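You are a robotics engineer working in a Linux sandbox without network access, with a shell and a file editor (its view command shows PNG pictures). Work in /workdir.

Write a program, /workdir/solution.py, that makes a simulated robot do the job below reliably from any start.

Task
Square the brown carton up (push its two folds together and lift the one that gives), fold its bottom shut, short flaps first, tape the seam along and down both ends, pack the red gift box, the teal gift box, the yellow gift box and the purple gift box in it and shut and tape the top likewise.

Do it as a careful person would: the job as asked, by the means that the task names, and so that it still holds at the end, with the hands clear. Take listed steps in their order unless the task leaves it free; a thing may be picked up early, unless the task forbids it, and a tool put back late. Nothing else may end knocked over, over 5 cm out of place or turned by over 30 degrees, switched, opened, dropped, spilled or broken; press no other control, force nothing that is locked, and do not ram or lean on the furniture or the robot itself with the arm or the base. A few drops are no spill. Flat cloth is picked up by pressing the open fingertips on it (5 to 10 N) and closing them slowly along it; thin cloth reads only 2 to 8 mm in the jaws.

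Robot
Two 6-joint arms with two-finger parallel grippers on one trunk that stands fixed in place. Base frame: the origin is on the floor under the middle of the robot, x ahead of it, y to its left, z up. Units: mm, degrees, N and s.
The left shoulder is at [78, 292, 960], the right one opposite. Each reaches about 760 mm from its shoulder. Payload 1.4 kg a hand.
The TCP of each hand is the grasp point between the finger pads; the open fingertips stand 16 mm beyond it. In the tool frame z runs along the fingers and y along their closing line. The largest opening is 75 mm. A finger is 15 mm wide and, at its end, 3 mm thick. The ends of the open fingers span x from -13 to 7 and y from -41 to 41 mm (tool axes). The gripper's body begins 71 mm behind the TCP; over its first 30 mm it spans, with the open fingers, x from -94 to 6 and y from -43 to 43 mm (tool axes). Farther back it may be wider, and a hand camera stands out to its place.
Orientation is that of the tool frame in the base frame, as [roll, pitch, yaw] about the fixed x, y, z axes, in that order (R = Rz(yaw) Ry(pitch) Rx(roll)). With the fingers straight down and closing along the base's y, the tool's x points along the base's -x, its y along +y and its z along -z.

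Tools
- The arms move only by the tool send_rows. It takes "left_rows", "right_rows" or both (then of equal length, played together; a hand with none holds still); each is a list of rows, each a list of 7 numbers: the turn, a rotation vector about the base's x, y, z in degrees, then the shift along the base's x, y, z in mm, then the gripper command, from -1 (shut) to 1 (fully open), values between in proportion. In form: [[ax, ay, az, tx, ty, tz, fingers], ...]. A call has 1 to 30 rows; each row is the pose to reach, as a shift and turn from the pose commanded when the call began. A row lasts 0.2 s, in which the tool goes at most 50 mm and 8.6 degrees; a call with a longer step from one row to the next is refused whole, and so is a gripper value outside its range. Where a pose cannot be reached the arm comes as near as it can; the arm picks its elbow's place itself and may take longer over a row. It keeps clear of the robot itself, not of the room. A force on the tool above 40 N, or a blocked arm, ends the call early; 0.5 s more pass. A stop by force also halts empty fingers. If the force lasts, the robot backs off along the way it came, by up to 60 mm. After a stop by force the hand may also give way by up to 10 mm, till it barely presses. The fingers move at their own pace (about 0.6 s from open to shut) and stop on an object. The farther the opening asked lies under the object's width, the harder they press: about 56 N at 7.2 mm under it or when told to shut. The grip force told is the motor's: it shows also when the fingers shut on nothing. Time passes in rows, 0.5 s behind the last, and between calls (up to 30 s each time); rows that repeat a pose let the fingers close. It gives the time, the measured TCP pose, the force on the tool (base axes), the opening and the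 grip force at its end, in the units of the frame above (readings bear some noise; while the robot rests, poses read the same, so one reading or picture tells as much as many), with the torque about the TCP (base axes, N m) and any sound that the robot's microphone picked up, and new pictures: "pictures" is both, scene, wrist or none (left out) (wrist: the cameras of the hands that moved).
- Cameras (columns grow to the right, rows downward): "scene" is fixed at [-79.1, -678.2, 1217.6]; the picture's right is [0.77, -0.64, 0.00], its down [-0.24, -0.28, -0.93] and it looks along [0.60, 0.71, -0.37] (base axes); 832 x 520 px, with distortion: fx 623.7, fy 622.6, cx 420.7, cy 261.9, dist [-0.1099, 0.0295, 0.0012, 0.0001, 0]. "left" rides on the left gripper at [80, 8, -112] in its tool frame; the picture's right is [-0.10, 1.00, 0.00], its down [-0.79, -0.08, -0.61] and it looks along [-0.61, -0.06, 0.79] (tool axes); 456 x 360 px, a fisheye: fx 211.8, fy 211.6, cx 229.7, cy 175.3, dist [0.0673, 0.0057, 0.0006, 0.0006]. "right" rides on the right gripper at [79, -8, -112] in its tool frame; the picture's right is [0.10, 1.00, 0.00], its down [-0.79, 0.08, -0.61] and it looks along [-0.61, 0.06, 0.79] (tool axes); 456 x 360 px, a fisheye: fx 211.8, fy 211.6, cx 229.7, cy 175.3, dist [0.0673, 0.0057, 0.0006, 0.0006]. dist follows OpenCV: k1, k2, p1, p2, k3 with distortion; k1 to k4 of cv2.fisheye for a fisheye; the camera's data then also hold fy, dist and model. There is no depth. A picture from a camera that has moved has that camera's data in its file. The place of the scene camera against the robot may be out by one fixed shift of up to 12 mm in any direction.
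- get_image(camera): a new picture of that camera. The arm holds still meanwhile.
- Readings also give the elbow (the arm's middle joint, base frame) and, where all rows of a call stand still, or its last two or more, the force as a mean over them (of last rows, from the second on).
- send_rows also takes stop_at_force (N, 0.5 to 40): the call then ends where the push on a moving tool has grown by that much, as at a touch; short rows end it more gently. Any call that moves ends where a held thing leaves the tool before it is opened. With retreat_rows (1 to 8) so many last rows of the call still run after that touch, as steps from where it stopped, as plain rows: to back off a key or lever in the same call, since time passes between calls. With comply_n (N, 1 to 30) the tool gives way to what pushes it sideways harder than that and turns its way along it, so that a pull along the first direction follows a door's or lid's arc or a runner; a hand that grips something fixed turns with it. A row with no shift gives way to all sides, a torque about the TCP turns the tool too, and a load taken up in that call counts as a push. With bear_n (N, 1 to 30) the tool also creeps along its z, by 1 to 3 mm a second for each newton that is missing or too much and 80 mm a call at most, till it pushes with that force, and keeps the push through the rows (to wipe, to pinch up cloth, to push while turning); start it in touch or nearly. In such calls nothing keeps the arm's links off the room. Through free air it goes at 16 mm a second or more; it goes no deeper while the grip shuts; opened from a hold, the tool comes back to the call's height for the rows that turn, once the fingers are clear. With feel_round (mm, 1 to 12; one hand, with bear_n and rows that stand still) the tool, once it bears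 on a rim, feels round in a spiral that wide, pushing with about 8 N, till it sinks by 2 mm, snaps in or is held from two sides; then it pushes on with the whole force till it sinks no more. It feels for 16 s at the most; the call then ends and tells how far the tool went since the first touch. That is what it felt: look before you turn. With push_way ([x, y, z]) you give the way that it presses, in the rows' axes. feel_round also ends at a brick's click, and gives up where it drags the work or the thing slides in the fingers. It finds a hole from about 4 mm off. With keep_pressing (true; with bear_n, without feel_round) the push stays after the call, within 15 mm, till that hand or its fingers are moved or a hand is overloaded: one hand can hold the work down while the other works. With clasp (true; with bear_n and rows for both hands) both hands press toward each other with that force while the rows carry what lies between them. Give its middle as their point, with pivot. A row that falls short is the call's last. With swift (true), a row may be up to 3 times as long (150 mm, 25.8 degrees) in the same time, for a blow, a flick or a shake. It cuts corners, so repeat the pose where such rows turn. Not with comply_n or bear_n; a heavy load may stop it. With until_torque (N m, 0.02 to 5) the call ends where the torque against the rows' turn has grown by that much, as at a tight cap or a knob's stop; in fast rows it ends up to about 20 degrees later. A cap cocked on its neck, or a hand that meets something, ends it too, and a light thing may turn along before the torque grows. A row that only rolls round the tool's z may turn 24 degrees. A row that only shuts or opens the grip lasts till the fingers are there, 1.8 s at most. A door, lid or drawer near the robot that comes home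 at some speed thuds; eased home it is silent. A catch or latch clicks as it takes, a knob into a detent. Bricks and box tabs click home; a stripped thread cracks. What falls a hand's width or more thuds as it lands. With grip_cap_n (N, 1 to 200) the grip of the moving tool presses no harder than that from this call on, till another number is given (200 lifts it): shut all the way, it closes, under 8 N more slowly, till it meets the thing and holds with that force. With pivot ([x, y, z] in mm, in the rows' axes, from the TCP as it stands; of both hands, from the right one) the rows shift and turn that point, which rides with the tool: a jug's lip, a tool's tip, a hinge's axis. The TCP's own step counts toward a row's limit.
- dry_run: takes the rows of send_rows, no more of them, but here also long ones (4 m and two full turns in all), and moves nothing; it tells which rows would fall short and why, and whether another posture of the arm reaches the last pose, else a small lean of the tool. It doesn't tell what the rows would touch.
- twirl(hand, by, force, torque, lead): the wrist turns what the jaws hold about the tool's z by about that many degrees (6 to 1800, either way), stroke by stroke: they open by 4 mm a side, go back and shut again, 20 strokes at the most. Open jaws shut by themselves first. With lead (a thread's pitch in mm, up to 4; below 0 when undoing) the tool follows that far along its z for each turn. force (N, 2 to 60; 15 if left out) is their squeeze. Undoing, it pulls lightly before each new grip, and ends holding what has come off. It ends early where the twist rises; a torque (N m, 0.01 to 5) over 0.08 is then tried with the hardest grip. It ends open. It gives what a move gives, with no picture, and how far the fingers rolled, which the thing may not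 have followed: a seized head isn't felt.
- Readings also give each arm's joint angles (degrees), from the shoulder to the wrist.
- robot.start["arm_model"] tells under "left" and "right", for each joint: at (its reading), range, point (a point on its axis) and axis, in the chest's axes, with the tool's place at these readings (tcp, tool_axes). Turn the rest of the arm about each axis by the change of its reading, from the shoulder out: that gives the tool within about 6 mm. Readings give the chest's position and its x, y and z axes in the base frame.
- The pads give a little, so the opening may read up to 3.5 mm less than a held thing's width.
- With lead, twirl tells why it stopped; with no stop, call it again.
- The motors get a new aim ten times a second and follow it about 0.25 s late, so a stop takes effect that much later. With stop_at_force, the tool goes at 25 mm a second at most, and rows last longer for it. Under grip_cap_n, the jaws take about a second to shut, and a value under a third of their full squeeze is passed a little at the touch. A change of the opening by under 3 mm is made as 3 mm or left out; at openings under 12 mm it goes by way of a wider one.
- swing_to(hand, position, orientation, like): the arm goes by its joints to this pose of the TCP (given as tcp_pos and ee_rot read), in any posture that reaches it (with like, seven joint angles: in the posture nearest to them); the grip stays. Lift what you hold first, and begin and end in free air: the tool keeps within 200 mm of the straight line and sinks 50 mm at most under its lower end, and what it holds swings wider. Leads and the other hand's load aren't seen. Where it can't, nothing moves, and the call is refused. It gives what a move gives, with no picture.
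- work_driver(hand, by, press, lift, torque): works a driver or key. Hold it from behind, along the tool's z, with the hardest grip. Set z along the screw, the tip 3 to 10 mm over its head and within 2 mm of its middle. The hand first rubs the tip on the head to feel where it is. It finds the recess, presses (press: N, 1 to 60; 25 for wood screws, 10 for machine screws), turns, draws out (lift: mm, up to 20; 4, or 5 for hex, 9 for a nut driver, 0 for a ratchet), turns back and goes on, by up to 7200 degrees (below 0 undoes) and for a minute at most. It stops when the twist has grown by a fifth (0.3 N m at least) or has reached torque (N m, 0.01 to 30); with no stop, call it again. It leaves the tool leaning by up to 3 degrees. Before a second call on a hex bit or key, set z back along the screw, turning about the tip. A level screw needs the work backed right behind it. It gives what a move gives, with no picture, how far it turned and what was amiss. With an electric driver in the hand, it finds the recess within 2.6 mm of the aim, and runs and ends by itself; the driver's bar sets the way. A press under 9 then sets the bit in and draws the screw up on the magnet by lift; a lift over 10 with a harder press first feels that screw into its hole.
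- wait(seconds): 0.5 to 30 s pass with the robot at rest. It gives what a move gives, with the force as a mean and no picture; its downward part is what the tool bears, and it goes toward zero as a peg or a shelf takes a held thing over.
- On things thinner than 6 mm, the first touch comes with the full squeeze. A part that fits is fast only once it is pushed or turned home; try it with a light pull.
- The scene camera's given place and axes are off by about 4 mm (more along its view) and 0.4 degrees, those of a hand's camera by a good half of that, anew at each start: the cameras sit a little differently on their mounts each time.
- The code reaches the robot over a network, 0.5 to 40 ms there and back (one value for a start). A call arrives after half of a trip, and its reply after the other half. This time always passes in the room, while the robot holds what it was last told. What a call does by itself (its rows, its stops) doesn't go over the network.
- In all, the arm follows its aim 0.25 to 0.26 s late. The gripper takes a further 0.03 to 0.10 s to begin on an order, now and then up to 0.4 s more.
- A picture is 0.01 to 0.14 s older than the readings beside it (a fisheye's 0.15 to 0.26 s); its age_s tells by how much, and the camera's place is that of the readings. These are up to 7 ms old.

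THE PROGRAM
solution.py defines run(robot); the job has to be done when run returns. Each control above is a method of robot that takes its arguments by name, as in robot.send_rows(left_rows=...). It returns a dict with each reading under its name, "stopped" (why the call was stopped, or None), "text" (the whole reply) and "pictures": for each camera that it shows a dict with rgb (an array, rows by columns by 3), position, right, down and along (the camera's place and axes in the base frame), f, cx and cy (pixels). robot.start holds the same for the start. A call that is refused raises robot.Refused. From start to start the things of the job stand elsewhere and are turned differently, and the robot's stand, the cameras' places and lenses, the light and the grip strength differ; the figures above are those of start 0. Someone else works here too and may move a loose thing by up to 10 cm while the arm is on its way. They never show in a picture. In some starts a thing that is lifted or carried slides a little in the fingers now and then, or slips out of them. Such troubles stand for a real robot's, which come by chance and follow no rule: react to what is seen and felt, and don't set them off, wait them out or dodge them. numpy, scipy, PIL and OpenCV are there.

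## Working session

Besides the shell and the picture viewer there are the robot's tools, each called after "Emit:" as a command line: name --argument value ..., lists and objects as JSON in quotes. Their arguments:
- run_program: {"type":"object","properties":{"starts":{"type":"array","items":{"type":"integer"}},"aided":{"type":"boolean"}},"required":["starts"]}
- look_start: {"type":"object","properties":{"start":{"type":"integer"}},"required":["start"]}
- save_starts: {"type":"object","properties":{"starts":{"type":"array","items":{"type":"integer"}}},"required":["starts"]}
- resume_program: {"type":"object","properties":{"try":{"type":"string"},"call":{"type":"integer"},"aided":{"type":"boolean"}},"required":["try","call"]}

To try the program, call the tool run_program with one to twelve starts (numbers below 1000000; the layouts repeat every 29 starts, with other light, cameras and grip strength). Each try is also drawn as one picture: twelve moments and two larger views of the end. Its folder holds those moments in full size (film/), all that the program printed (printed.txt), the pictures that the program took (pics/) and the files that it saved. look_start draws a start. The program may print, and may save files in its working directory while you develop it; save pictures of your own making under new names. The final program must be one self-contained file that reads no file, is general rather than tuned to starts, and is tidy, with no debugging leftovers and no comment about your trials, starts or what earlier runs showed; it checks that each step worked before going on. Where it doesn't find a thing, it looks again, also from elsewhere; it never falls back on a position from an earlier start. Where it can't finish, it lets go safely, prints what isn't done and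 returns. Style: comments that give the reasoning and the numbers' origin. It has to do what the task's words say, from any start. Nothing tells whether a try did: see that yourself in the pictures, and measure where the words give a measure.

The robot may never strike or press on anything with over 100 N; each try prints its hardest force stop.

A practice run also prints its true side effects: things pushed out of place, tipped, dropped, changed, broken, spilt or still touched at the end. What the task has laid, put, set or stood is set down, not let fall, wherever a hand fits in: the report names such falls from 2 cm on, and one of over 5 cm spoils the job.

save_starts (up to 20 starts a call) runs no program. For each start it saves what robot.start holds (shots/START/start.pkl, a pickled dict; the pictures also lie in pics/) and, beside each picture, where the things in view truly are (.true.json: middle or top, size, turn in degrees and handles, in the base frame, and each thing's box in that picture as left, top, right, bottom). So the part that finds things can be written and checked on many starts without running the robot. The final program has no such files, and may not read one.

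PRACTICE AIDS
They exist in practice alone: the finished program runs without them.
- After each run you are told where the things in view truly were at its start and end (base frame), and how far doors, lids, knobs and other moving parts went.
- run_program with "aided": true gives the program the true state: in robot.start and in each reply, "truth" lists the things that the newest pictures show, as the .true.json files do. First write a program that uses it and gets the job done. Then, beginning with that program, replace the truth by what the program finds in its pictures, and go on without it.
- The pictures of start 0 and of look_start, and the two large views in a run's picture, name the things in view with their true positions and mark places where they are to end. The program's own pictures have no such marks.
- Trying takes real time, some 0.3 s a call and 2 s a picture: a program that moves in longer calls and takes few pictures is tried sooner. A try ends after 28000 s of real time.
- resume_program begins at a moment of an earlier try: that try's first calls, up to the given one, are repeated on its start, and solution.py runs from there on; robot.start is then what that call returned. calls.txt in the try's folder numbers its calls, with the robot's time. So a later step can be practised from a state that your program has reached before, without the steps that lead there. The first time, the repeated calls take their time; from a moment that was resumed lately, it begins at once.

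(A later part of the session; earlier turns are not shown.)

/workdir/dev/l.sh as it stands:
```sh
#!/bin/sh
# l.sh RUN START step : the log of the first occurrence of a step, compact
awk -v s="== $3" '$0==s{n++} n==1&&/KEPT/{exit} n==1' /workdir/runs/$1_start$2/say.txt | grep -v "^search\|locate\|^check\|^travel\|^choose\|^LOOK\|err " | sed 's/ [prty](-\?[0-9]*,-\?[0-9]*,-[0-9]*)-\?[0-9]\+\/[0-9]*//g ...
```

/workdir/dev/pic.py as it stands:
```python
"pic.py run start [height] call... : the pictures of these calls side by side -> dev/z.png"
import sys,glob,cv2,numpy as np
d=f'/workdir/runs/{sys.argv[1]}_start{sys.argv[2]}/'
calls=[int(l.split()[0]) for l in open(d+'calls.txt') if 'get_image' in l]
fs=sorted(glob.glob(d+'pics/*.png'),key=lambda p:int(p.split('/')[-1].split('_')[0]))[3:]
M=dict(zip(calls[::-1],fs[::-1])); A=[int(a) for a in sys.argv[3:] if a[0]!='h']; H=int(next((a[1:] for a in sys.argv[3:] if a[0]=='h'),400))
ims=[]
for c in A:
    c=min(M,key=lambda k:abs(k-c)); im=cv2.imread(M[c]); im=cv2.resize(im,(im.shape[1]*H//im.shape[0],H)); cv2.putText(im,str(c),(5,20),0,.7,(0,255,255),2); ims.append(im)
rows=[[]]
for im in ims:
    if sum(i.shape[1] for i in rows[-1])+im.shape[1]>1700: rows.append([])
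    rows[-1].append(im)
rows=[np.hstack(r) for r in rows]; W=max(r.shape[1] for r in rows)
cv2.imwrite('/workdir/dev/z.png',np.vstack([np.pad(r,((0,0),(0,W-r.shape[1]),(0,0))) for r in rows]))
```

```bash
cd /workdir; dev/l.sh 090 148 open2 200; echo; dev/l.sh 090 169 open2 200;  grep -h "^choose left" runs/090_start1{46,51,48,67,69}/say.txt | head -20
```

```text
== open2
lie 0.0 0.0 [ 476.3 -126. -100.6]
widest 123
80 163s l(-57,37,94) e(-1,4,-1) F(1,-2,-2) r(199,44,11) e(0,1,-2) F(-1,0,0) o75 
sight [ 0.2 1.7 -0. ] [-1.8 -2.3 0.8] 87 143
83 164s l(-57,16,94) e(-2,3,-2) F(0,-1,-1) r(201,25,12) e(2,2,-1) F(-1,-1,0) o75 
84 165s l(-55,14,95) e(0,1,0) F(0,-1,-1) r(199,23,13) e(0,-1,0) F(0,0,0) o75 
85 167s l(-55,-12,100) e(0,-1,-1) F(0,0,0) r(199,-8,13) e(0,1,0) F(-1,-1,0) o75 
86 169s l(-54,-11,92) e(1,0,3) F(0,-2,-1) r(200,-18,15) e(1,-1,2) F(-1,-3,0) o75 
87 171s l(-53,-11,71) e(2,0,2) F(1,-2,-1) 
88 176s l(-50,-11,66) e(5,6,0) F(1,-12,-4) L73/12 
ledge 5.8
89 178s r(183,-18,10) e(11,-1,-3) F(-3,-4,-1) o75 
90 181s r(150,51,12) e(1,-5,-1) F(-1,3,0) o75 
91 186s r(-42,108,16) e(-2,4,3) F(-2,-1,0) o75 
92 195s | (484,-90,809)y-101 RW=120 t0
94 200s r(126,90,15) e(-7,13,2) F(-1,-5,-1) o75 
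95 204s l(-58,129,103) e(-3,-5,0) F(-1,1,1) r(173,125,22) e(-4,-4,-1) F(1,2,0) o75 
96 210s l(-332,175,242) e(0,-1,-3) F(1,0,0) o75 r(2,171,181) e(0,-4,-2) F(1,3,0) o75 
100 219s 
104 224s l(-254,178,211) e(-2,-1,0) F(0,1,0) o75 r(246,174,134) e(-2,-2,-3) F(0,1,0) o75 
106 228s l(-276,153,-90) e(3,1,2) F(0,-1,-1) o75 
108 230s l(-305,168,-24) e(3,0,2) F(0,0,0) o75 
110 234s l(-55,162,-28) e(-3,-1,-2) F(-2,0,4) o75 
112 243s l(70,213,11) e(2,110,-77) F(0,1,1) o75 r(246,175,136) e(-1,-1,0) F(0,0,0) o75 
113 246s l(73,110,89) e(5,7,0) F(0,-1,0) o75 
115 251s l(-222,147,18) e(2,0,1) F(-1,0,1) o75 
117 256s l(-340,160,-58) e(0,1,0) F(0,0,-2) o75 
119 262s l(-292,226,138) e(1,-1,-1) F(-1,0,0) o75 
121 266s l(-434,169,274) e(-1,-2,-1) F(0,2,0) o75 r(227,187,117) e(0,0,-1) F(0,0,0) o75 
123 268s r(325,178,67) e(0,2,-1) F(0,-1,-1) o75 
125 270s r(312,114,-84) e(0,0,1) F(0,0,0) o75 
127 277s r(-57,168,-62) e(2,2,-2) F(1,-1,2) o75 
129 280s r(-132,189,99) e(0,-3,1) F(0,0,0) o75 
131 287s r(-22,138,171) e(-1,1,-1) F(0,0,0) o75 
132 287s 
134 292s r(-65,119,28) e(0,2,-2) F(0,0,1) o75 
136 297s r(227,142,-127) e(-2,0,0) F(0,-1,6) o75 
138 304s l(-332,177,244) e(0,1,-1) F(0,-1,0) o75 r(1,174,181) e(-1,-2,-1) F(0,1,0) o75 
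140 317s 


== open2
lie 0.6 0.0 [ 490. -175. -100.]
widest 115
78 165s l(-58,34,95) e(-3,0,-1) F(0,0,-1) r(201,47,13) e(2,2,0) F(-1,-1,0) o74 
sight [ 0.3 -0.7 0.3] [ 0.7 -0.3 -0.1] 84 133
81 166s l(-54,18,93) e(1,4,-3) F(0,-1,-1) r(200,27,13) e(1,3,-1) F(-1,-1,0) o74 
82 167s l(-56,14,94) e(-1,-1,-1) F(0,0,0) r(198,24,14) e(0,0,1) F(-1,-1,0) o74 
83 169s l(-56,-10,101) e(-1,1,0) F(0,-1,-1) r(199,-7,13) e(0,0,0) F(-1,-1,0) o74 
84 171s l(-55,-10,92) e(1,0,3) F(1,-1,-1) r(199,-17,14) e(0,-2,1) F(0,-2,0) o74 
85 173s l(-54,-11,71) e(1,-1,2) F(0,-1,0) 
86 178s l(-51,-12,67) e(4,4,1) F(1,-11,-3) L78/12 
ledge 3.9
87 180s r(184,-18,11) e(13,-2,-2) F(-3,-3,-1) o74 
88 183s r(150,51,14) e(1,-5,1) F(0,3,0) o75 
89 188s r(-24,120,14) e(-1,5,0) F(-2,-2,0) o74 
90 197s | (498,-152,814)y-101 RW=112 t0
92 201s r(128,87,13) e(-5,9,-1) F(0,-3,0) o74 
93 205s l(-58,129,102) e(-3,-6,-1) F(-1,2,2) r(174,126,24) e(-3,-3,1) F(1,2,0) o74 
94 212s l(-382,178,272) e(1,1,-1) F(0,-1,0) o75 r(-51,176,205) e(-2,-2,-2) F(0,1,0) o74 
98 222s 
102 227s l(-302,179,237) e(-1,0,0) F(0,0,-1) o75 r(194,177,159) e(-1,0,1) F(0,1,0) o74 
104 230s l(-332,153,-65) e(0,1,2) F(0,-1,-1) o75 
106 232s l(-358,169,2) e(1,2,1) F(0,-1,0) o75 
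108 236s l(-104,164,-3) e(-1,1,0) F(1,0,-1) o75 
110 243s l(1,204,62) e(-18,100,-50) F(0,1,1) o75 
111 246s l(16,108,109) e(-2,3,-2) F(1,-1,-1) o75 
113 251s l(-272,146,45) e(4,0,1) F(-2,0,1) o75 
115 256s l(-392,160,-32) e(0,1,0) F(0,-1,-3) o75 
117 260s l(-342,226,163) e(1,-1,-3) F(-2,0,2) o75 
119 264s l(-484,171,303) e(0,-1,-1) F(0,1,0) o75 r(169,188,127) e(1,0,0) F(0,0,0) o74 
121 267s r(264,178,77) e(-2,1,0) F(0,-1,0) o74 
123 269s r(250,116,-75) e(-2,1,1) F(0,0,1) o74 
125 275s r(-118,167,-48) e(2,2,0) F(0,0,0) o74 
127 277s r(-190,188,109) e(1,-3,-1) F(0,1,1) o74 
129 283s r(-80,138,184) e(0,0,1) F(-1,-1,0) o74 
130 284s 
132 288s r(-124,117,46) e(0,0,3) F(0,0,0) o74 
134 294s r(166,144,-119) e(-2,2,0) F(1,0,1) o74 
136 301s l(-384,177,274) e(-1,-1,0) F(0,1,0) o75 r(-50,179,206) e(0,2,-1) F(0,-1,0) o74 
138 314s 
choose left 2.3 2.8 [[0.13 0.98 -0.13] [0.42 -0.17 -0.89]]
choose left 1.6 5.4 [[0.39 0.89 -0.24] [0.58 -0.44 -0.68]]
choose left 1.7 2.7 [[0.19 0.98 -0.02] [0.42 -0.09 -0.9]]
choose left 4.3 2.6 [[0.2 0.83 -0.52] [0.47 -0.55 -0.69]]
choose left 1.7 2.4 [[0.21 0.98 -0.04] [0.4 -0.12 -0.91]]
choose left 8.2 -0.5 [[0.43 0.84 -0.33] [0.43 -0.51 -0.74]]
choose left 1.7 2.6 [[0.34 0.94 -0.03] [0.39 -0.17 -0.91]]
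choose left 0.5 9.5 [[-0.47 -0.87 -0.16] [0.68 -0.24 -0.69]]
choose left 1.9 2.5 [[0.23 0.97 -0.09] [0.4 -0.18 -0.9]]
choose left 1.9 5.1 [[0.26 0.88 -0.41] [0.51 -0.48 -0.71]]
```

```bash
cd /workdir; sed -n '/^== open2/,/^== stand/p' runs/090_start148/say.txt | grep "travel\|LOOK\|err\|locate\|^9[3-9]\|^10[0-4] " | cut -c1-200 | head -40; python3 dev/pic.py 090 148 h330 93 97 98 99
```

```text
travel {'right': (583, 20), 'left': (570, 12)}
94 200s r(126,90,15) e(-7,13,2) F(-1,-5,-1) o75  
95 204s l(-58,129,103) e(-3,-5,0) F(-1,1,1) o0 r(173,125,22) e(-4,-4,-1) F(1,2,0) o75  
travel {'left': (460, 28), 'right': (557, 20)}
96 210s l(-332,175,242) e(0,-1,-3) F(1,0,0) o75 r(2,171,181) e(0,-4,-2) F(1,3,0) o75  
  locate brown [ 471.1 -127.7  -95.1   71.    -3.8    0.     0.7    0. ] 9 28
  locate brown [ 504.7 -120.4  -90.1    2.1    0.     0.     0.     0. ] 7 20
  locate brown [ 459.5 -127.1  -97.3    6.5    0.     0.     0.     0. ] 8 25
  locate brown [ 502.5 -144.8 -105.1   19.7    2.1    0.     0.7   -0.5] 7 26
  locate brown [ 508.  -136.9  -97.5   37.9    1.6    0.    -3.     0. ] 12 40
  locate brown [ 517.2 -136.3  -98.7   64.2    0.1    0.    -0.6    0. ] 10 29
  locate brown [ 397.8  -19.7 -119.3   73.6    0.    -5.3    2.1   -3.4] 21 69
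  locate brown [ 353.6 -114.2  -97.5    2.1    0.     0.     0.     0. ] 14 49
  locate brown [ 482.7   28.8 -188.8    3.5    0.     0.     0.     0. ] 25 78
  locate brown [ 474.8   18.  -189.4   13.9    2.2   -1.     0.     1.1] 18 53
  locate brown [ 429.8  -71.2 -180.4   46.6    0.    -1.2    0.    -5.3] 25 83
  locate brown [ 398.8  -17.7 -119.1   73.     1.1   -5.6    0.6   -0.3] 21 70
LOOK 21 [ 397.8  -19.7 -119.3   73.6    0.    -5.3    2.1   -3.4] lying
   err [ 59.5  41.4 -56.1] -24.0 corner 76.6 RBF=-3
travel {'left': (76, 46), 'right': (80, 54)}
100 219s  
travel {'left': (531, 7), 'right': (475, 54)}
104 224s l(-254,178,211) e(-2,-1,0) F(0,1,0) o75 r(246,174,134) e(-2,-2,-3) F(0,1,0) o75  
travel {'left': (453, 16), 'right': (77, 54)}
travel {'left': (322, 26), 'right': (76, 54)}
travel {'left': (494, 13), 'right': (76, 30)}
travel {'left': (1060, 5), 'right': (76, 54)}
travel {'left': (525, 23), 'right': (76, 54)}
travel {'left': (781, 12), 'right': (75, 54)}
travel {'left': (856, 17), 'right': (75, 54)}
travel {'left': (431, 26), 'right': (141, 54)}
travel {'left': (75, 25), 'right': (430, 54)}
travel {'left': (76, 25), 'right': (471, 54)}
travel {'left': (76, 25), 'right': (693, 11)}
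travel {'left': (75, 25), 'right': (293, 18)}
travel {'left': (76, 25), 'right': (870, 48)}
travel {'left': (76, 25), 'right': (459, 12)}
travel {'left': (75, 25), 'right': (440, 23)}
travel {'left': (277, 29), 'right': (630, 33)}
  locate brown [ 444.  -129.9  -94.8   67.7   -2.1    1.1    0.    -4.6] 21 109
```

View /workdir/dev/z.png

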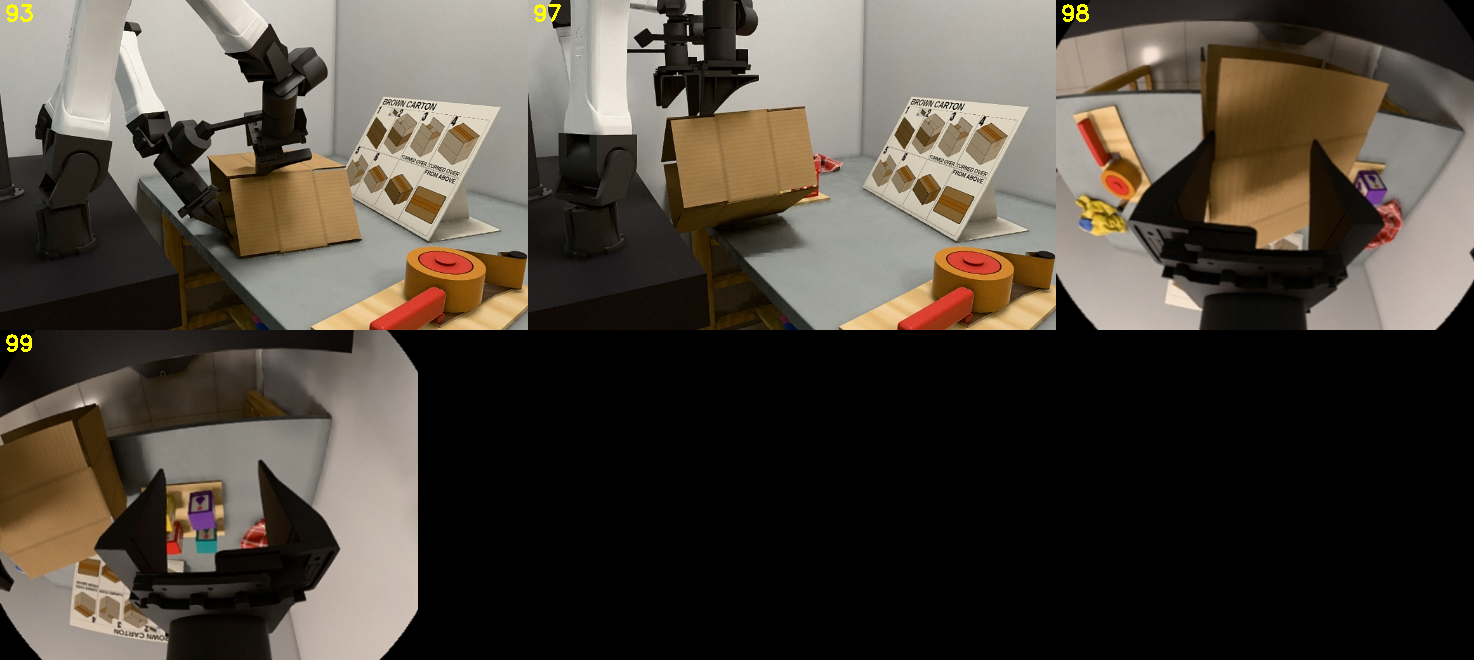

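```bash
cd /workdir; grep -h "^sounds\|^tape \|^== tape2" runs/090_start145/say.txt | tr '\n' ';' | cut -c1-2500; echo; echo; grep -h "^sounds" runs/090_start1{46,51,62,63,72,57}/say.txt | tr '\n' ';'; echo;  grep -h "^tape " runs/090_start163/say.txt | tr '\n' ';' | sed 's/tape //g' | cut -c1-1800
```

```text
sounds [2 10 2];tape -96 6 [2.7 2.4];tape -64 6 [2.8 2.4];tape -32 6 [2.9 2.2];tape 0 6 [2.2];tape 32 6 [2.1];tape 64 6 [2.1];tape 96 6 [2.2];tape -113.5 -22 [1.3 1.7];tape 113.5 -22 [];== tape2;sounds [2 10 3];tape -96 6 [1.8 2.7];tape -64 6 [1.8 2.7];tape -32 6 [1.8 2.8 2.6];tape 0 6 [1.9 2.6];tape 32 6 [2.0 2.5];tape 64 6 [2.1 2.5];tape 96 6 [2.1 2.8];tape -113.5 -22 [0.9];tape 113.5 -22 [];== tape2;sounds [2 10 3];tape -96 6 [1.8 2.7];tape -64 6 [1.8 2.7];tape -32 6 [1.8 2.8 2.7];tape 0 6 [1.9 2.6];tape 32 6 [2.0 2.6];tape 64 6 [2.1 2.5];tape 96 6 [2.1 2.7];tape -113.5 -22 [0.9];tape 113.5 -22 [];== tape2;sounds [2 10 3];tape -96 6 [1.9 2.7 2.8];tape -64 6 [1.8 2.7 2.7];tape -32 6 [1.8 2.8 2.6];tape 0 6 [1.8 2.6];tape 32 6 [2.0 2.5];tape 64 6 [2.2 2.5];tape 96 6 [2.1 2.7];tape -113.5 -22 [0.9];tape 113.5 -22 [];== tape2;sounds [2 10 3];tape -96 6 [1.9 2.7];tape -64 6 [1.8 2.7];tape -32 6 [1.8 2.8 2.6];tape 0 6 [1.8 2.6];tape 32 6 [2.0 2.5];tape 64 6 [2.1 2.5];tape 96 6 [2.1 2.7];tape -113.5 -22 [0.9];tape 113.5 -22 [];== tape2;sounds [2 7 3];tape -96 6 [1.8 2.8 2.6];tape -64 6 [1.8 2.8];tape -32 6 [1.8 2.8 2.6];tape 0 6 [1.8 2.6];tape 32 6 [2.0 2.5];tape 64 6 [2.2 2.5];tape 96 6 [2.1 2.7];tape -113.5 -22 [0.9];tape 113.5 -22 [];== tape2;


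sounds [3 11 2];sounds [2 10 3];sounds [2 11 2];sounds [2 9 3];sounds [1 9 3];sounds [2 10 4];sounds [2 10 2];sounds [2 10 3];sounds [2 11 3];sounds [1 10 3];sounds [2 10 3];sounds [2 11 4];sounds [2 11 3];sounds [2 11 3];sounds [2 8 3];sounds [2 9 2];
-96 6 [2.0 2.5];-64 6 [2.0];-32 6 [2.0 2.0];0 6 [2.0 2.0];32 6 [2.0 2.0];64 6 [2.1 2.0];96 6 [2.2 2.0];-113.5 -22 [1.4];113.5 -22 [];-96 6 [2.3 2.5 2.6];-64 6 [2.2 2.4 2.5];-32 6 [2.3 2.4 2.4];0 6 [2.2 2.4];32 6 [2.4 2.3];64 6 [2.4 2.2];96 6 [2.5 2.0];-113.5 -22 [1.1];113.5 -22 [];-96 6 [2.3 2.5];-64 6 [2.3 2.4 2.6];-32 6 [2.3 2.4 2.4];0 6 [2.2 2.3];32 6 [2.3 2.3];64 6 [2.4 2.2];96 6 [2.5 2.1];-113.5 -22 [1.1];113.5 -22 [];-96 6 [2.3 2.4 2.5];-64 6 [2.2 2.4 2.4];-32 6 [2.2 2.4 2.4];0 6 [2.3 2.3];32 6 [2.3 2.3];64 6 [2.4 2.2];96 6 [2.5 2.1];-113.5 -22 [1.1];113.5 -22 [];-96 6 [2.2 2.4 2.5];-64 6 [2.3 2.4 2.4];-32 6 [2.3 2.4 2.4];0 6 [2.3 2.3];32 6 [2.4 2.3];64 6 [2.4 2.2];96 6 [2.5 2.1];-113.5 -22 [1.1];113.5 -22 [];-96 6 [2.3 2.4 2.4];-64 6 [2.3 2.4 2.4];-32 6 [2.3 2.4 2.4];0 6 [2.3 2.3];32 6 [2.3 2.3];64 6 [2.5 2.2];96 6 [2.5 2.1];-113.5 -22 [1.2 2.3];113.5 -22 [];
```

```bash
cd /workdir; grep -n "KEPT tape2" runs/090_start145/say.txt runs/090_start163/say.txt | head -8; python3 - <<'E'
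import re,glob,cv2,numpy as np,os
ims=[]
for s in (145,163):
    c=int([l for l in open(f'/workdir/runs/090_start{s}/say.txt') if 'KEPT tape2' in l][0].split()[-1])
    fs=sorted(f for f in glob.glob(f'/workdir/runs/090_start{s}/pics/*.png') if c-4<=int(os.path.basename(f).split('_')[0])<=c); print(fs)
E
cat dev/pic.py; grep -n "def chroma\|chroma" src/d_vision.py
```

```text
runs/090_start145/say.txt:1121:=== KEPT tape2 at call 672
runs/090_start145/say.txt:1226:=== KEPT tape2 at call 740
runs/090_start145/say.txt:1327:=== KEPT tape2 at call 804
runs/090_start145/say.txt:1436:=== KEPT tape2 at call 870
runs/090_start145/say.txt:1546:=== KEPT tape2 at call 937
runs/090_start163/say.txt:1180:=== KEPT tape2 at call 718
runs/090_start163/say.txt:1284:=== KEPT tape2 at call 785
runs/090_start163/say.txt:1386:=== KEPT tape2 at call 850
['/workdir/runs/090_start145/pics/672_scene.png']
['/workdir/runs/090_start163/pics/714_scene.png']
"pic.py run start [height] call... : the pictures of these calls side by side -> dev/z.png"
import sys,glob,cv2,numpy as np
d=f'/workdir/runs/{sys.argv[1]}_start{sys.argv[2]}/'
calls=[int(l.split()[0]) for l in open(d+'calls.txt') if 'get_image' in l]
fs=sorted(glob.glob(d+'pics/*.png'),key=lambda p:int(p.split('/')[-1].split('_')[0]))[3:]
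M=dict(zip(calls[::-1],fs[::-1])); A=[int(a) for a in sys.argv[3:] if a[0]!='h']; H=int(next((a[1:] for a in sys.argv[3:] if a[0]=='h'),400))
ims=[]
for c in A:
    c=min(M,key=lambda k:abs(k-c)); im=cv2.imread(M[c]); im=cv2.resize(im,(im.shape[1]*H//im.shape[0],H)); cv2.putText(im,str(c),(5,20),0,.7,(0,255,255),2); ims.append(im)
rows=[[]]
for im in ims:
    if sum(i.shape[1] for i in rows[-1])+im.shape[1]>1700: rows.append([])
    rows[-1].append(im)
rows=[np.hstack(r) for r in rows]; W=max(r.shape[1] for r in rows)
cv2.imwrite('/workdir/dev/z.png',np.vstack([np.pad(r,((0,0),(0,W-r.shape[1]),(0,0))) for r in rows]))
123:        self.chroma, self.brightness = np.hypot(red - green, blue - green), self.image.mean(-1)
128:            hue, chroma, brightness = COLOURS[name]
129:            self.colours[name] = within(self.hue, *hue, 6) * within(self.chroma, *chroma, 0.08) * within(self.brightness, *brightness, 0.08)
```

```bash
cd /workdir; python3 dev/pic.py 090 145 h420 669 670 671; sed -n 95,135p src/d_vision.py
```

```text
            guess.value -= step
            rows.append(np.r_[np.radians(rotvec(self.axes @ axes.T)), self.position - position] / 0.1)
        self.aim()
        return np.array(rows)

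    def project(self, P):
        return to_pixels(self.lens, (P - self.position) @ self.axes)

    def mask(self, balls):
        """Marks as usable what the robot doesn't hide."""
        rays, offsets = self.camera.rays, (balls[:, :3] - self.position) @ self.axes
        apart = norm(offsets) > balls[:, 3] + 12  # all but the camera's own
        offsets, radii = offsets[apart], balls[apart, 3]
        hidden = (rays @ unit(offsets).T > np.sqrt(1 - (radii / norm(offsets)) ** 2)).any(-1) | (rays[..., 2] < cosd(60))
        free = cv2.erode((~hidden).astype(np.float32), np.ones((3, 3)))
        self.usable = cv2.resize(free, self.lens["rgb"].shape[1::-1])

    def balance(self):
        """Takes out the colour cast, which a camera's first picture of the table shows."""
        image = cv2.GaussianBlur(self.lens["rgb"].astype(np.float32), (0, 0), 0.7)
        if self.camera.table is None:
            uv = self.project(TABLE_SPOTS)
            seen = sample(image, uv)
            pale = (sample(self.usable, uv) > 0.5) & (np.ptp(seen, axis=1) < 0.3 * seen.mean(1)) & (seen.mean(1) > 60)
            self.camera.table = np.median(seen[pale] if pale.sum() > 30 else image.reshape(-1, 3), 0)
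        self.image = image / self.camera.table
        red, green, blue = np.log(np.moveaxis(self.image, -1, 0) + 0.05)
        self.hue = wrap(np.degrees(np.arctan2(blue - green, red - green)) - 60) + 60
        self.chroma, self.brightness = np.hypot(red - green, blue - green), self.image.mean(-1)

    def colour(self, name):
        """How well each pixel has this colour, from 0 to 1."""
        if name not in self.colours:
            hue, chroma, brightness = COLOURS[name]
            self.colours[name] = within(self.hue, *hue, 6) * within(self.chroma, *chroma, 0.08) * within(self.brightness, *brightness, 0.08)
        return self.colours[name]

    def contrast(self, name, inside, outside):
        """By how much the points inside have this colour more than those outside, summed over the last axis."""
        a, b = self.project(inside), self.project(outside)
        return ((sample(self.colour(name), a) - sample(self.colour(name), b)) * sample(self.usable, a) * sample(self.usable, b)).sum(-1)
```

View /workdir/dev/z.png

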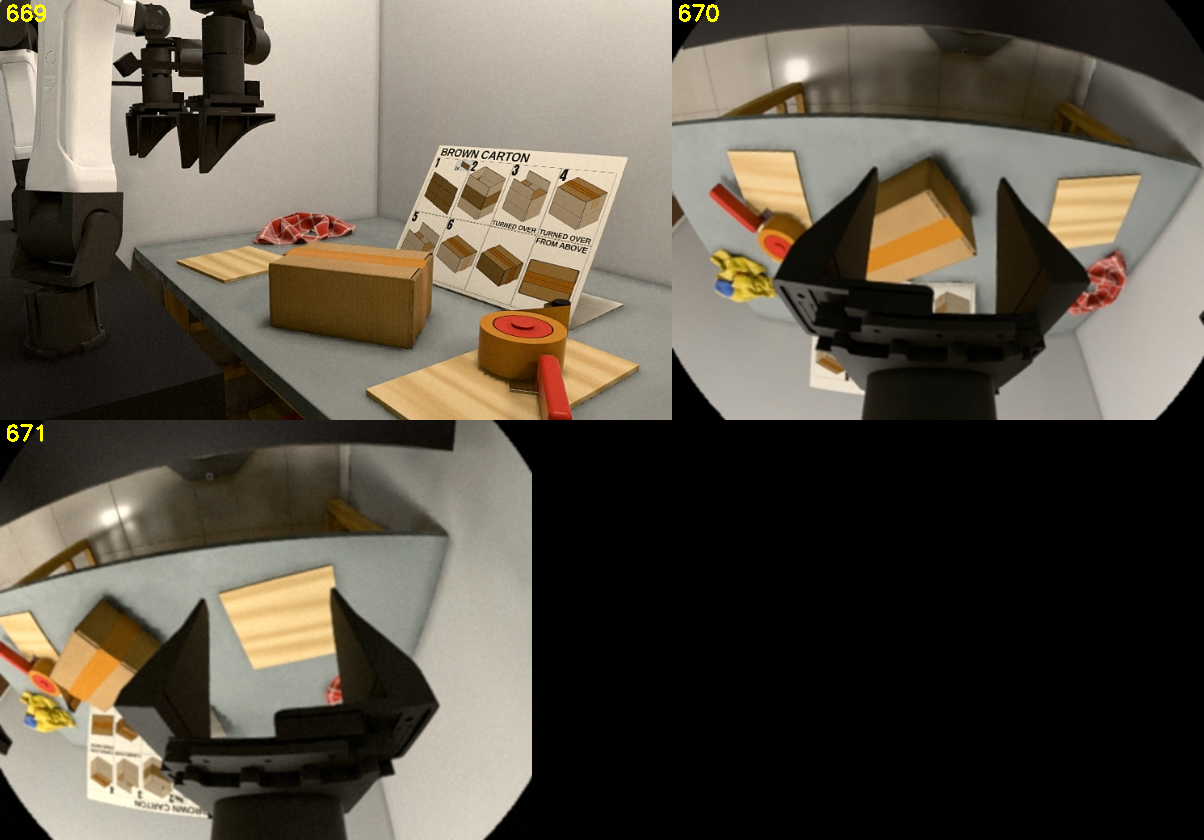

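```bash
cd /workdir; grep -v "^travel\|^[0-9]* [0-9]*s " runs/090_start160/say.txt | cut -c1-150 | head -70; python3 dev/pic.py 090 160 h330 2 3 4 6 8 10 12; cat dev/sv.py | head -30
```

```text
== survey
search brown [ 490. -200.  -88.] 34.4
  locate brown [ 487.7 -200.8  -89.8] 98 108
search red [475. 131.   0.] 21.4
  locate red [468.2 126.3   4.2 748.    0. ] 49 101
search teal [475.  19.  72.] 11.3
  locate teal [478.6  25.6  79.1 748.    0. ] 38 74
search yellow [566. 131.   0.] 14.8
  locate yellow [568.4 128.2  -1.9 748.    0. ] 37 75
search purple [580.  26.  36.] 14.8
  locate purple [578.1  20.4  35.4 748.    0. ] 22 42
search teal [475.  19.  72.] 11.3
  locate teal [478.6  25.6  79.1 748.    0. ] 38 74
search yellow [566. 131.   0.] 14.8
  locate yellow [568.4 128.2  -1.9 748.    0. ] 37 75
search purple [580.  26.  36.] 14.8
  locate purple [578.1  20.4  35.4 748.    0. ] 22 42
search teal [471.  26.   0.] 12.3
  locate teal [473.5  26.8  -1.  748.    0. ] 36 73
search yellow [576. 152.  72.] 7.7
  locate yellow [574.5 142.9  68.4 748.    0. ] 17 35
search purple [576.  26.   0.] 9.9
  locate purple [578.8  31.3  -8.3 748.    0. ] 23 45
search red [ 568. -542.   12.] 20.7
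  locate red [ 571.2 -545.6    6.4  748.     0. ] 73 170
search brown [ 490. -190.  -92.] 34.5
  locate brown [ 488.  -198.7  -89.8] 97 107
search red [475. 131.   0.] 19.2
  locate red [468.  126.4   4.6 748.    0. ] 52 104
search teal [468.  26.  72.] 12.9
  locate teal [472.9  25.2  81.3 748.    0. ] 36 70
search yellow [566. 131.   0.] 13.9
  locate yellow [569.  128.1  -2.2 748.    0. ] 36 70
search purple [573.  33.  18.] 15.8
  locate purple [570.7  27.2   6.  748.    0. ] 61 104
search teal [468.  26.  72.] 12.9
  locate teal [472.9  25.2  81.3 748.    0. ] 36 70
search yellow [566. 131.   0.] 13.9
  locate yellow [569.  128.1  -2.2 748.    0. ] 36 70
search teal [471.  19.   0.] 10.1
  locate teal [471.4  25.5  -4.7 748.    0. ] 33 64
search yellow [569. 131.   0.] 11.3
  locate yellow [569.  128.1  -2.2 748.    0. ] 36 70
search red [ 568. -550.    6.] 13.3
  locate red [ 571.  -546.2    6.6  748.     0. ] 68 162
search brown [ 490. -190.  -92.] 34.0
  locate brown [ 488.  -198.6  -89.8] 96 106
search red [475. 124.   0.] 16.5
  locate red [475.9 119.6   4.  748.    0. ] 40 83
search teal [475.  19.  72.] 10.5
  locate teal [477.7  19.4  85.9 748.    0. ] 35 65
search yellow [573. 124.   0.] 16.5
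  locate yellow [576.7 120.6  -1.4 748.    0. ] 35 73
search purple [573.  19.   0.] 16.2
  locate purple [577.7  19.8   4.1 748.    0. ] 42 83
search red [475. 124.   0.] 16.5
  locate red [475.9 119.6   4.  748.    0. ] 39 82
search teal [475.  19.  72.] 10.5
  locate teal [477.7  19.4  85.9 748.    0. ] 35 65
search yellow [573. 124.   0.] 16.5
  locate yellow [576.7 120.6  -1.4 748.    0. ] 35 73
search red [478. 124.   0.] 15.9
  locate red [475.9 119.6   3.9 748.    0. ] 39 82
search teal [478.  19.  72.] 10.7
  locate teal [477.7  19.3  85.7 748.    0. ] 36 68
search yellow [576. 124.   0.] 11.5
  locate yellow [576.7 120.6  -1.4 748.    0. ] 35 73
search red [ 576. -550.    6.] 20.4
  locate red [ 573.7 -553.4    6.4  748.     0. ] 76 178
GIVE UP not to be seen: red, teal, yellow
"sv.py RUN START..: the survey again, offline, from saved pictures"
from fake import *
import glob,io
def one(s):
    d=f'/workdir/runs/{sys.argv[1]}_start{s}'; T=[pickle.load(open(f,'rb')) for f in sorted(glob.glob(d+'/take*.pkl'),key=lambda f:int(f.split('take')[-1][:-4]))[:20]]
    job,r=make(0); lib._out=out=io.StringIO(); A=job.arms
    for h in SIDE: A[h].offset.value[:]=0
    e=Eyes.__new__(Eyes); e.__dict__.update(dec(T[0][6],A)); e.arms=A; TRUTH.clear(); [TRUTH.update(t[4]) for t in T]
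    st=dec(T[0][6],A); e.cameras=CAM(T,A)
    n=[k for k,t in enumerate(T) if t[0]=='scene'][1]
    e.tour=lambda b:[View(e.cameras[t[0]],*t[1:4]) for t in T[:n+1]]
    try: e.survey()
    except Trouble as t: note(t)
    return str(s)+' '+'\n'.join(l[:230] for l in out.getvalue().split('\n') if l[:4] in('fits','flat','not ') or 'locate' in l and len(sys.argv)==3)
def CAM(T,A):
    C={'scene':Camera(T[0][1])}
    for h in SIDE:
        t=next(t for t in T if t[0]==h); C[h]=Camera(t[1],A[h],TOLD[h].forward(t[2]-A[h].beyond(t[2])))
    return C
if __name__=='__main__':
    from multiprocessing import Pool
    with Pool(2) as p:
        for x in p.imap(one,sys.argv[2:]): print(x)
```

View /workdir/dev/z.png

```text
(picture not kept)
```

```bash
cd /workdir; sed -n 1,94p src/d_vision.py; sed -n 136,301p src/d_vision.py
```

```text
# ---------------------------------------------------------------- pictures

# Colours, with the grey table as white: ranges of the hue (degrees in the plane of log R/G and
# log B/G), of the distance from grey in that plane, and of the brightness over the table's.
COLOURS = {"brown": ((-72, -42), (0.26, 1.5), (0.1, 3)), "flat": ((-62, -46), (0.3, 0.8), (0.4, 1.08)),
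           "wood": ((-80, -58), (0.2, 0.7), (0.6, 3)), "tape": ((-70, -52), (0.85, 2), (0.2, 3)),
           "red": ((-32, 8), (0.4, 9), (0.1, 3)), "teal": ((155, 205), (0.5, 9), (0.1, 3)),
           "yellow": ((-92, -72), (0.95, 9), (0.2, 3)), "purple": ((32, 80), (0.5, 9), (0.1, 3)),
           "white": ((-200, 300), (-1, 0.14), (1.13, 3)), "grey": ((-200, 300), (-1, 0.11), (0.55, 1.2))}


def within(value, low, high, soft):
    return np.clip(np.minimum(value - low, high - value) / soft + 0.5, 0, 1)


def sample(image, uv):
    """The image at pixel places (..., 2); 0 outside it."""
    values = cv2.remap(image, uv.reshape(len(uv), -1, 2).astype(np.float32), None, cv2.INTER_LINEAR)
    return values.reshape(uv.shape[:-1] + image.shape[2:])


def to_pixels(lens, P):
    """Pixel places of points in the camera's frame."""
    k, r = lens["dist"], np.hypot(P[..., 0], P[..., 1]) + 1e-9
    if lens["model"] == "fisheye":
        t = np.minimum(np.arctan2(r, P[..., 2]), 1.7)
        t2 = t * t
        xy = P[..., :2] * (t * (1 + t2 * (k[0] + t2 * (k[1] + t2 * (k[2] + t2 * k[3])))) / r)[..., None]
    else:
        depth = np.maximum(P[..., 2], r / 1.5)  # the polynomial holds only inside the picture
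        x, y, r2 = P[..., 0] / depth, P[..., 1] / depth, (r / depth) ** 2
        grow = 1 + r2 * (k[0] + r2 * (k[1] + r2 * k[4])) + 2 * (k[2] * y + k[3] * x)
        xy = np.stack([x * grow + k[3] * r2, y * grow + k[2] * r2], -1)
    return xy * [lens["f"], lens["fy"]] + [lens["cx"], lens["cy"]]


def coarse_rays(lens):
    """The ray of every fourth pixel."""
    rows, columns = lens["rgb"].shape[:2]
    uv = np.stack(np.meshgrid(np.arange(1.5, columns, 4), np.arange(1.5, rows, 4)), -1)
    w = np.zeros_like(uv)
    for _ in range(12):  # w: the ray's direction round the axis, times its angle from it
        t = norm(w)[..., None]
        rays = np.concatenate([w * np.sinc(t / np.pi), np.cos(t)], -1)
        w += 0.7 * (uv - to_pixels(lens, rays)) / lens["f"]
    return rays


def told_pose(picture):
    axes = np.array([picture["right"], picture["down"], picture["along"]]).T
    return np.array(picture["position"], float), Rotation.from_matrix(axes).as_matrix()


TABLE_SPOTS = np.array([(x, y, TABLE) for x in range(450, 800, 12) for y in range(-600, 380, 12)])


class Camera:
    """A camera that is fixed, or rides on an arm. `error` is its turn and shift on its mount."""

    def __init__(self, picture, arm=None, tool=(ZERO, np.eye(3))):
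        position, axes = told_pose(picture)
        self.position, self.axes = (position - tool[0]) @ tool[1], tool[1].T @ axes
        self.arm, self.rays, self.table = arm, coarse_rays(picture), None
        self.error = Guess(np.zeros(6), np.repeat([0.25, 2] if arm else [0.4, 6], 3))

    def guesses(self):
        return [self.error] + ([self.arm.mounting, self.arm.offset] if self.arm else [])


class View:
    """A picture, and where its camera truly was.

    `joints` are the arm's angles without their offsets, and `balls` the robot's body. `stray` is
    the turn and shift of the hand that the arm's model leaves unexplained."""

    def __init__(self, camera, picture, joints, balls):
        self.camera, self.lens, self.joints, self.colours = camera, picture, joints, {}
        self.stray = Guess(np.zeros(6), np.repeat([0.2, 1.5] if camera.arm else [0, 0], 3))
        self.aim()
        self.mask(balls)
        self.balance()

    def aim(self):
        camera, stray, error = self.camera, self.stray.value, self.camera.error.value
        p, R = camera.arm.forward(self.joints + camera.arm.offset.value) if camera.arm else (ZERO, np.eye(3))
        self.tcp, R = p + stray[3:], turn(stray[:3]) @ R
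        self.position, self.axes = self.tcp + R @ (camera.position + error[3:]), R @ camera.axes @ turn(error[:3])

    def slopes(self, guess):
        """The camera's turn (radians) and shift per unit of each of the guess's numbers."""
        position, axes, rows = self.position, self.axes, []
        for step in 0.1 * np.eye(len(guess.value)):
            guess.value += step
            self.aim()


def hits(origin, rays, blocks):
    """How far each ray goes until it meets one of the blocks."""
    nearest = np.full(len(rays), np.inf)
    for block in blocks:
        start, step = (origin - block.centre) @ block.axes, 1 / (rays @ block.axes + 1e-12)
        middle, half = -start * step, block.half * np.abs(step)
        enter, leave = (middle - half).max(1), (middle + half).min(1)
        nearest = np.minimum(nearest, np.where((enter < leave) & (leave > 0), enter, np.inf))
    return nearest


def outline(view, blocks, others):
    """Points on the blocks' silhouette that the others leave in view: their block, place in it, and outward normal."""
    index, local, direction = [], [], []
    for k, block in enumerate(blocks):
        eye = (view.position - block.centre) @ block.axes
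        for i, j, m in ((0, 1, 2), (1, 2, 0), (2, 0, 1)):
            count = int(min(block.half[i] / 4, 12 + block.half[i] / 20))
            for a, b in ((1, 1), (1, -1), (-1, 1), (-1, -1)):
                if count and (a * eye[j] > block.half[j]) != (b * eye[m] > block.half[m]):  # one face shows, the other doesn't
                    points = np.empty((count, 3))
                    points[:, i], points[:, j], points[:, m] = (2 * np.arange(count) + 1) / count - 1, a, b
                    index += [k] * count
                    local.append(points)
                    direction += [block.axes[:, i]] * count
    index, local = np.array(index), np.vstack(local)
    rays = placed(blocks, index, local) - view.position
    normals = unit(np.cross(rays, direction))
    normals *= np.sign((normals * (placed(blocks, index, local) - placed(blocks, index, 0 * local))).sum(1))[:, None]
    pixel = normals / view.lens["f"]
    keep = np.ones(len(index), bool)
    for out in (0.3, 3):
        keep &= np.isinf(hits(view.position, unit(rays) + out * pixel, blocks))
    keep &= np.isfinite(hits(view.position, unit(rays) - 3 * pixel, blocks))
    for out in (-3, 3):
        keep &= hits(view.position, unit(rays) + out * pixel, others) > norm(rays) - 12
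    return index[keep], local[keep], np.array(direction)[keep], normals[keep]


def placed(blocks, index, local):
    centres, axes = np.array([b.centre for b in blocks]), np.array([b.axes * b.half for b in blocks])
    return centres[index] + np.einsum("nij,nj->ni", axes[index], local)


Edges = namedtuple("Edges", "view thing index local found normal sought")


def find_edges(view, thing, blocks, others, reach):
    """Seeks the thing's outline within `reach` pixels of where its blocks are."""
    index, local, direction, outward = outline(view, blocks, others)
    if not len(index):
        return None
    points = placed(blocks, index, local)
    uv = view.project(points)
    normal = unit(view.project(points + direction) - uv)[:, ::-1] * [1, -1]
    normal *= np.sign((normal * (view.project(points + outward) - uv)).sum(1))[:, None]
    steps = np.arange(-reach - 3, reach + 3.1, 0.5)
    line = uv[:, None] + normal[:, None] * steps[:, None]
    rgb, colour, usable = (sample(image, line) for image in (view.image, view.colour(thing.colour), view.usable))
    contrast = norm(rgb[:, 8:-4] - rgb[:, 4:-8]) / (0.4 + rgb[:, 6:-6].mean(-1))
    strength = contrast * np.maximum(colour[:, :-12], colour[:, 2:-10]) * (1 - 0.6 * colour[:, 12:]) * usable[:, :-12] * usable[:, 12:]
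    rows, k = np.arange(len(uv)), (strength * np.exp(-0.5 * (steps[6:-6] / reach) ** 2))[:, 1:-1].argmax(1) + 1
    for _ in range(2):  # up to the contrast's own peak
        k = np.clip(k + np.argmax([contrast[rows, k + d] for d in (-1, 0, 1)], 0) - 1, 1, contrast.shape[1] - 2)
    before, peak, after = (contrast[rows, k + d] for d in (-1, 0, 1))
    offset = steps[k + 6] + 0.25 * (after - before) / np.maximum(2 * peak - before - after, 1e-6)
    sought = usable[:, len(steps) // 2 - 5:len(steps) // 2 + 6].min(1) > 0.5
    good = sought & (strength[rows, k] > 0.04) & (peak >= np.maximum(before, after))
    return Edges(view, thing, index[good], local[good], (uv + normal * offset[:, None])[good], normal[good], sought.sum())


class Thing:
    """Something to be fitted to pictures: shape(*pose) gives its blocks; a pose starts with x, y and yaw."""

    def __init__(self, shape, colour, pose, spread=(15, 15, 10)):
        self.shape, self.colour, self.pose = shape, colour, Guess(pose, spread)
        self.sought = self.seen = self.fit = 0  # points of the outline in view, those found, and their share

    def blocks(self):
        return self.shape(*self.pose.value)

    def found(self):
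        return self.fit > 0.4 and self.seen > 12


def rim(view, blocks, count=60):
    """At most so many points of the silhouette, and their outward normals."""
    index, local, _, normals = outline(view, blocks, ())
    some = np.unique(np.linspace(0, len(index), count, endpoint=False).astype(int))[:len(index)]
    return placed(blocks, index[some], local[some]), normals[some]


def search(views, thing, span, turns, step):
    """Puts the thing where its colour ends best along its outline, within `span` (x, y) of where it is."""
    x, y, yaw, *rest = thing.pose.value
    shifts = np.array([(a, b, 0) for a in np.arange(-span[0], span[0] + 1, step) for b in np.arange(-span[1], span[1] + 1, step)], np.float32)
    scores = np.zeros((len(turns), len(shifts)))
    for score, by in zip(scores, turns):
        blocks = thing.shape(x, y, yaw + by, *rest)
        for view in views:
            points, normals = rim(view, blocks, 40)
            if len(points):
                score += view.contrast(thing.colour, *(shifts[:, None] + np.float32(points + side * step * normals) for side in (-0.8, 0.8)))
    i, j = np.unravel_index(scores.argmax(), scores.shape)
    thing.pose.value[:3] = thing.pose.mean[:3] = x + shifts[j, 0], y + shifts[j, 1], yaw + turns[i]
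    note('search', thing.colour, thing.pose.value[:3], scores.max() / len(views))  # DEV


def align(view, things, doubt):
    """Finds, by random tries, the stray that makes a picture from an uncalibrated hand match the things."""
    rng, best = np.random.default_rng(0), np.zeros(6)
    rims = [(t.colour, *rim(view, t.blocks(), 100)) for t in things]
    for depth, share in ((14, 1), (8, 0.4), (4, 0.2)):
        tries = best + rng.normal(0, doubt * share * np.repeat([3.5, 8], 3), (2000, 6))
        moved = lambda P: (P - view.tcp - tries[:, None, 3:]) @ turn(tries[:, :3]) + view.tcp
        score = sum(view.contrast(colour, moved(P - depth * n), moved(P + depth * n)) for colour, P, n in rims)
        best = tries[np.argmax(score - (tries ** 2 @ np.repeat([0.04, 0.01], 3)))]
    view.stray.value += best
    view.aim()


def refine(views, things, free, others=(), reaches=(10, 6, 3, 3)):
    """Fits the things' outlines to the pictures by changing the guesses in `free`, in robust Gauss-Newton steps."""
    ends = np.cumsum([0] + [len(g.value) for g in free])
    columns = {g: slice(a, b) for g, a, b in zip(free, ends, ends[1:])}
    spread = np.concatenate([[], *(g.spread for g in free)])

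    def misses(e, P):
        return ((e.view.project(P) - e.found) * e.normal).sum(1)

    for reach in reaches:
        blocks = {t: t.blocks() for t in things}
        moved = {t: [t.shape(*(t.pose.value + step)) for step in 0.1 * np.eye(len(t.pose.value))] for t in things if t.pose in columns}
        edges, miss, slopes = [], [np.zeros(0)], [np.zeros((0, ends[-1]))]
        for view in views:
            twists = {g: view.slopes(g) for g in (view.stray, *view.camera.guesses()) if g in columns}
            for t in things:
                e = find_edges(view, t, blocks[t], [*others, *(b for u in things if u is not t for b in blocks[u])], reach)
                if e is None:
                    continue
                P = placed(blocks[t], e.index, e.local)
                gradient = np.array([misses(e, P + a / 2) - misses(e, P - a / 2) for a in np.eye(3)]).T
                rows = np.zeros((len(P), ends[-1]))
                if t in moved:
                    rows[:, columns[t.pose]] = np.array([((placed(b, e.index, e.local) - P) * gradient).sum(1) for b in moved[t]]).T / 0.1
                for g, twist in twists.items():
                    rows[:, columns[g]] = -np.c_[np.cross(P - view.position, gradient), gradient] @ twist.T
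                edges, miss, slopes = edges + [e], miss + [misses(e, P)], slopes + [rows * spread]
        miss, slopes, step = np.concatenate(miss), np.vstack(slopes), np.zeros(ends[-1])
        drift = np.concatenate([[], *(g.value - g.mean for g in free)]) / np.maximum(spread, 1e-9)
        for scale in np.geomspace(reach / 2, max(reach / 8, 0.6), 8):
            # Neighbouring points err together, so each counts as if it were a pixel and a half off.
            weighted = slopes.T / (1 + ((miss + slopes @ step) / scale) ** 2) / 1.5 ** 2
            step = -np.linalg.solve(weighted @ slopes + np.eye(len(step)), weighted @ miss + drift)
        for g in free:
            g.value += (step * spread)[columns[g]]
        for view in views:
            view.aim()
    for t in things:
        mine, blocks = [e for e in edges if e.thing is t], t.blocks()
        t.seen = sum((np.abs(misses(e, placed(blocks, e.index, e.local))) < 1.5).sum() for e in mine)
        t.sought = sum(e.sought for e in mine)
        t.fit = t.seen / max(t.sought, 1)
    LAST[:] = views, things, edges, np.median(np.abs(miss + slopes @ step)) if len(miss) else 9  # DEV
```

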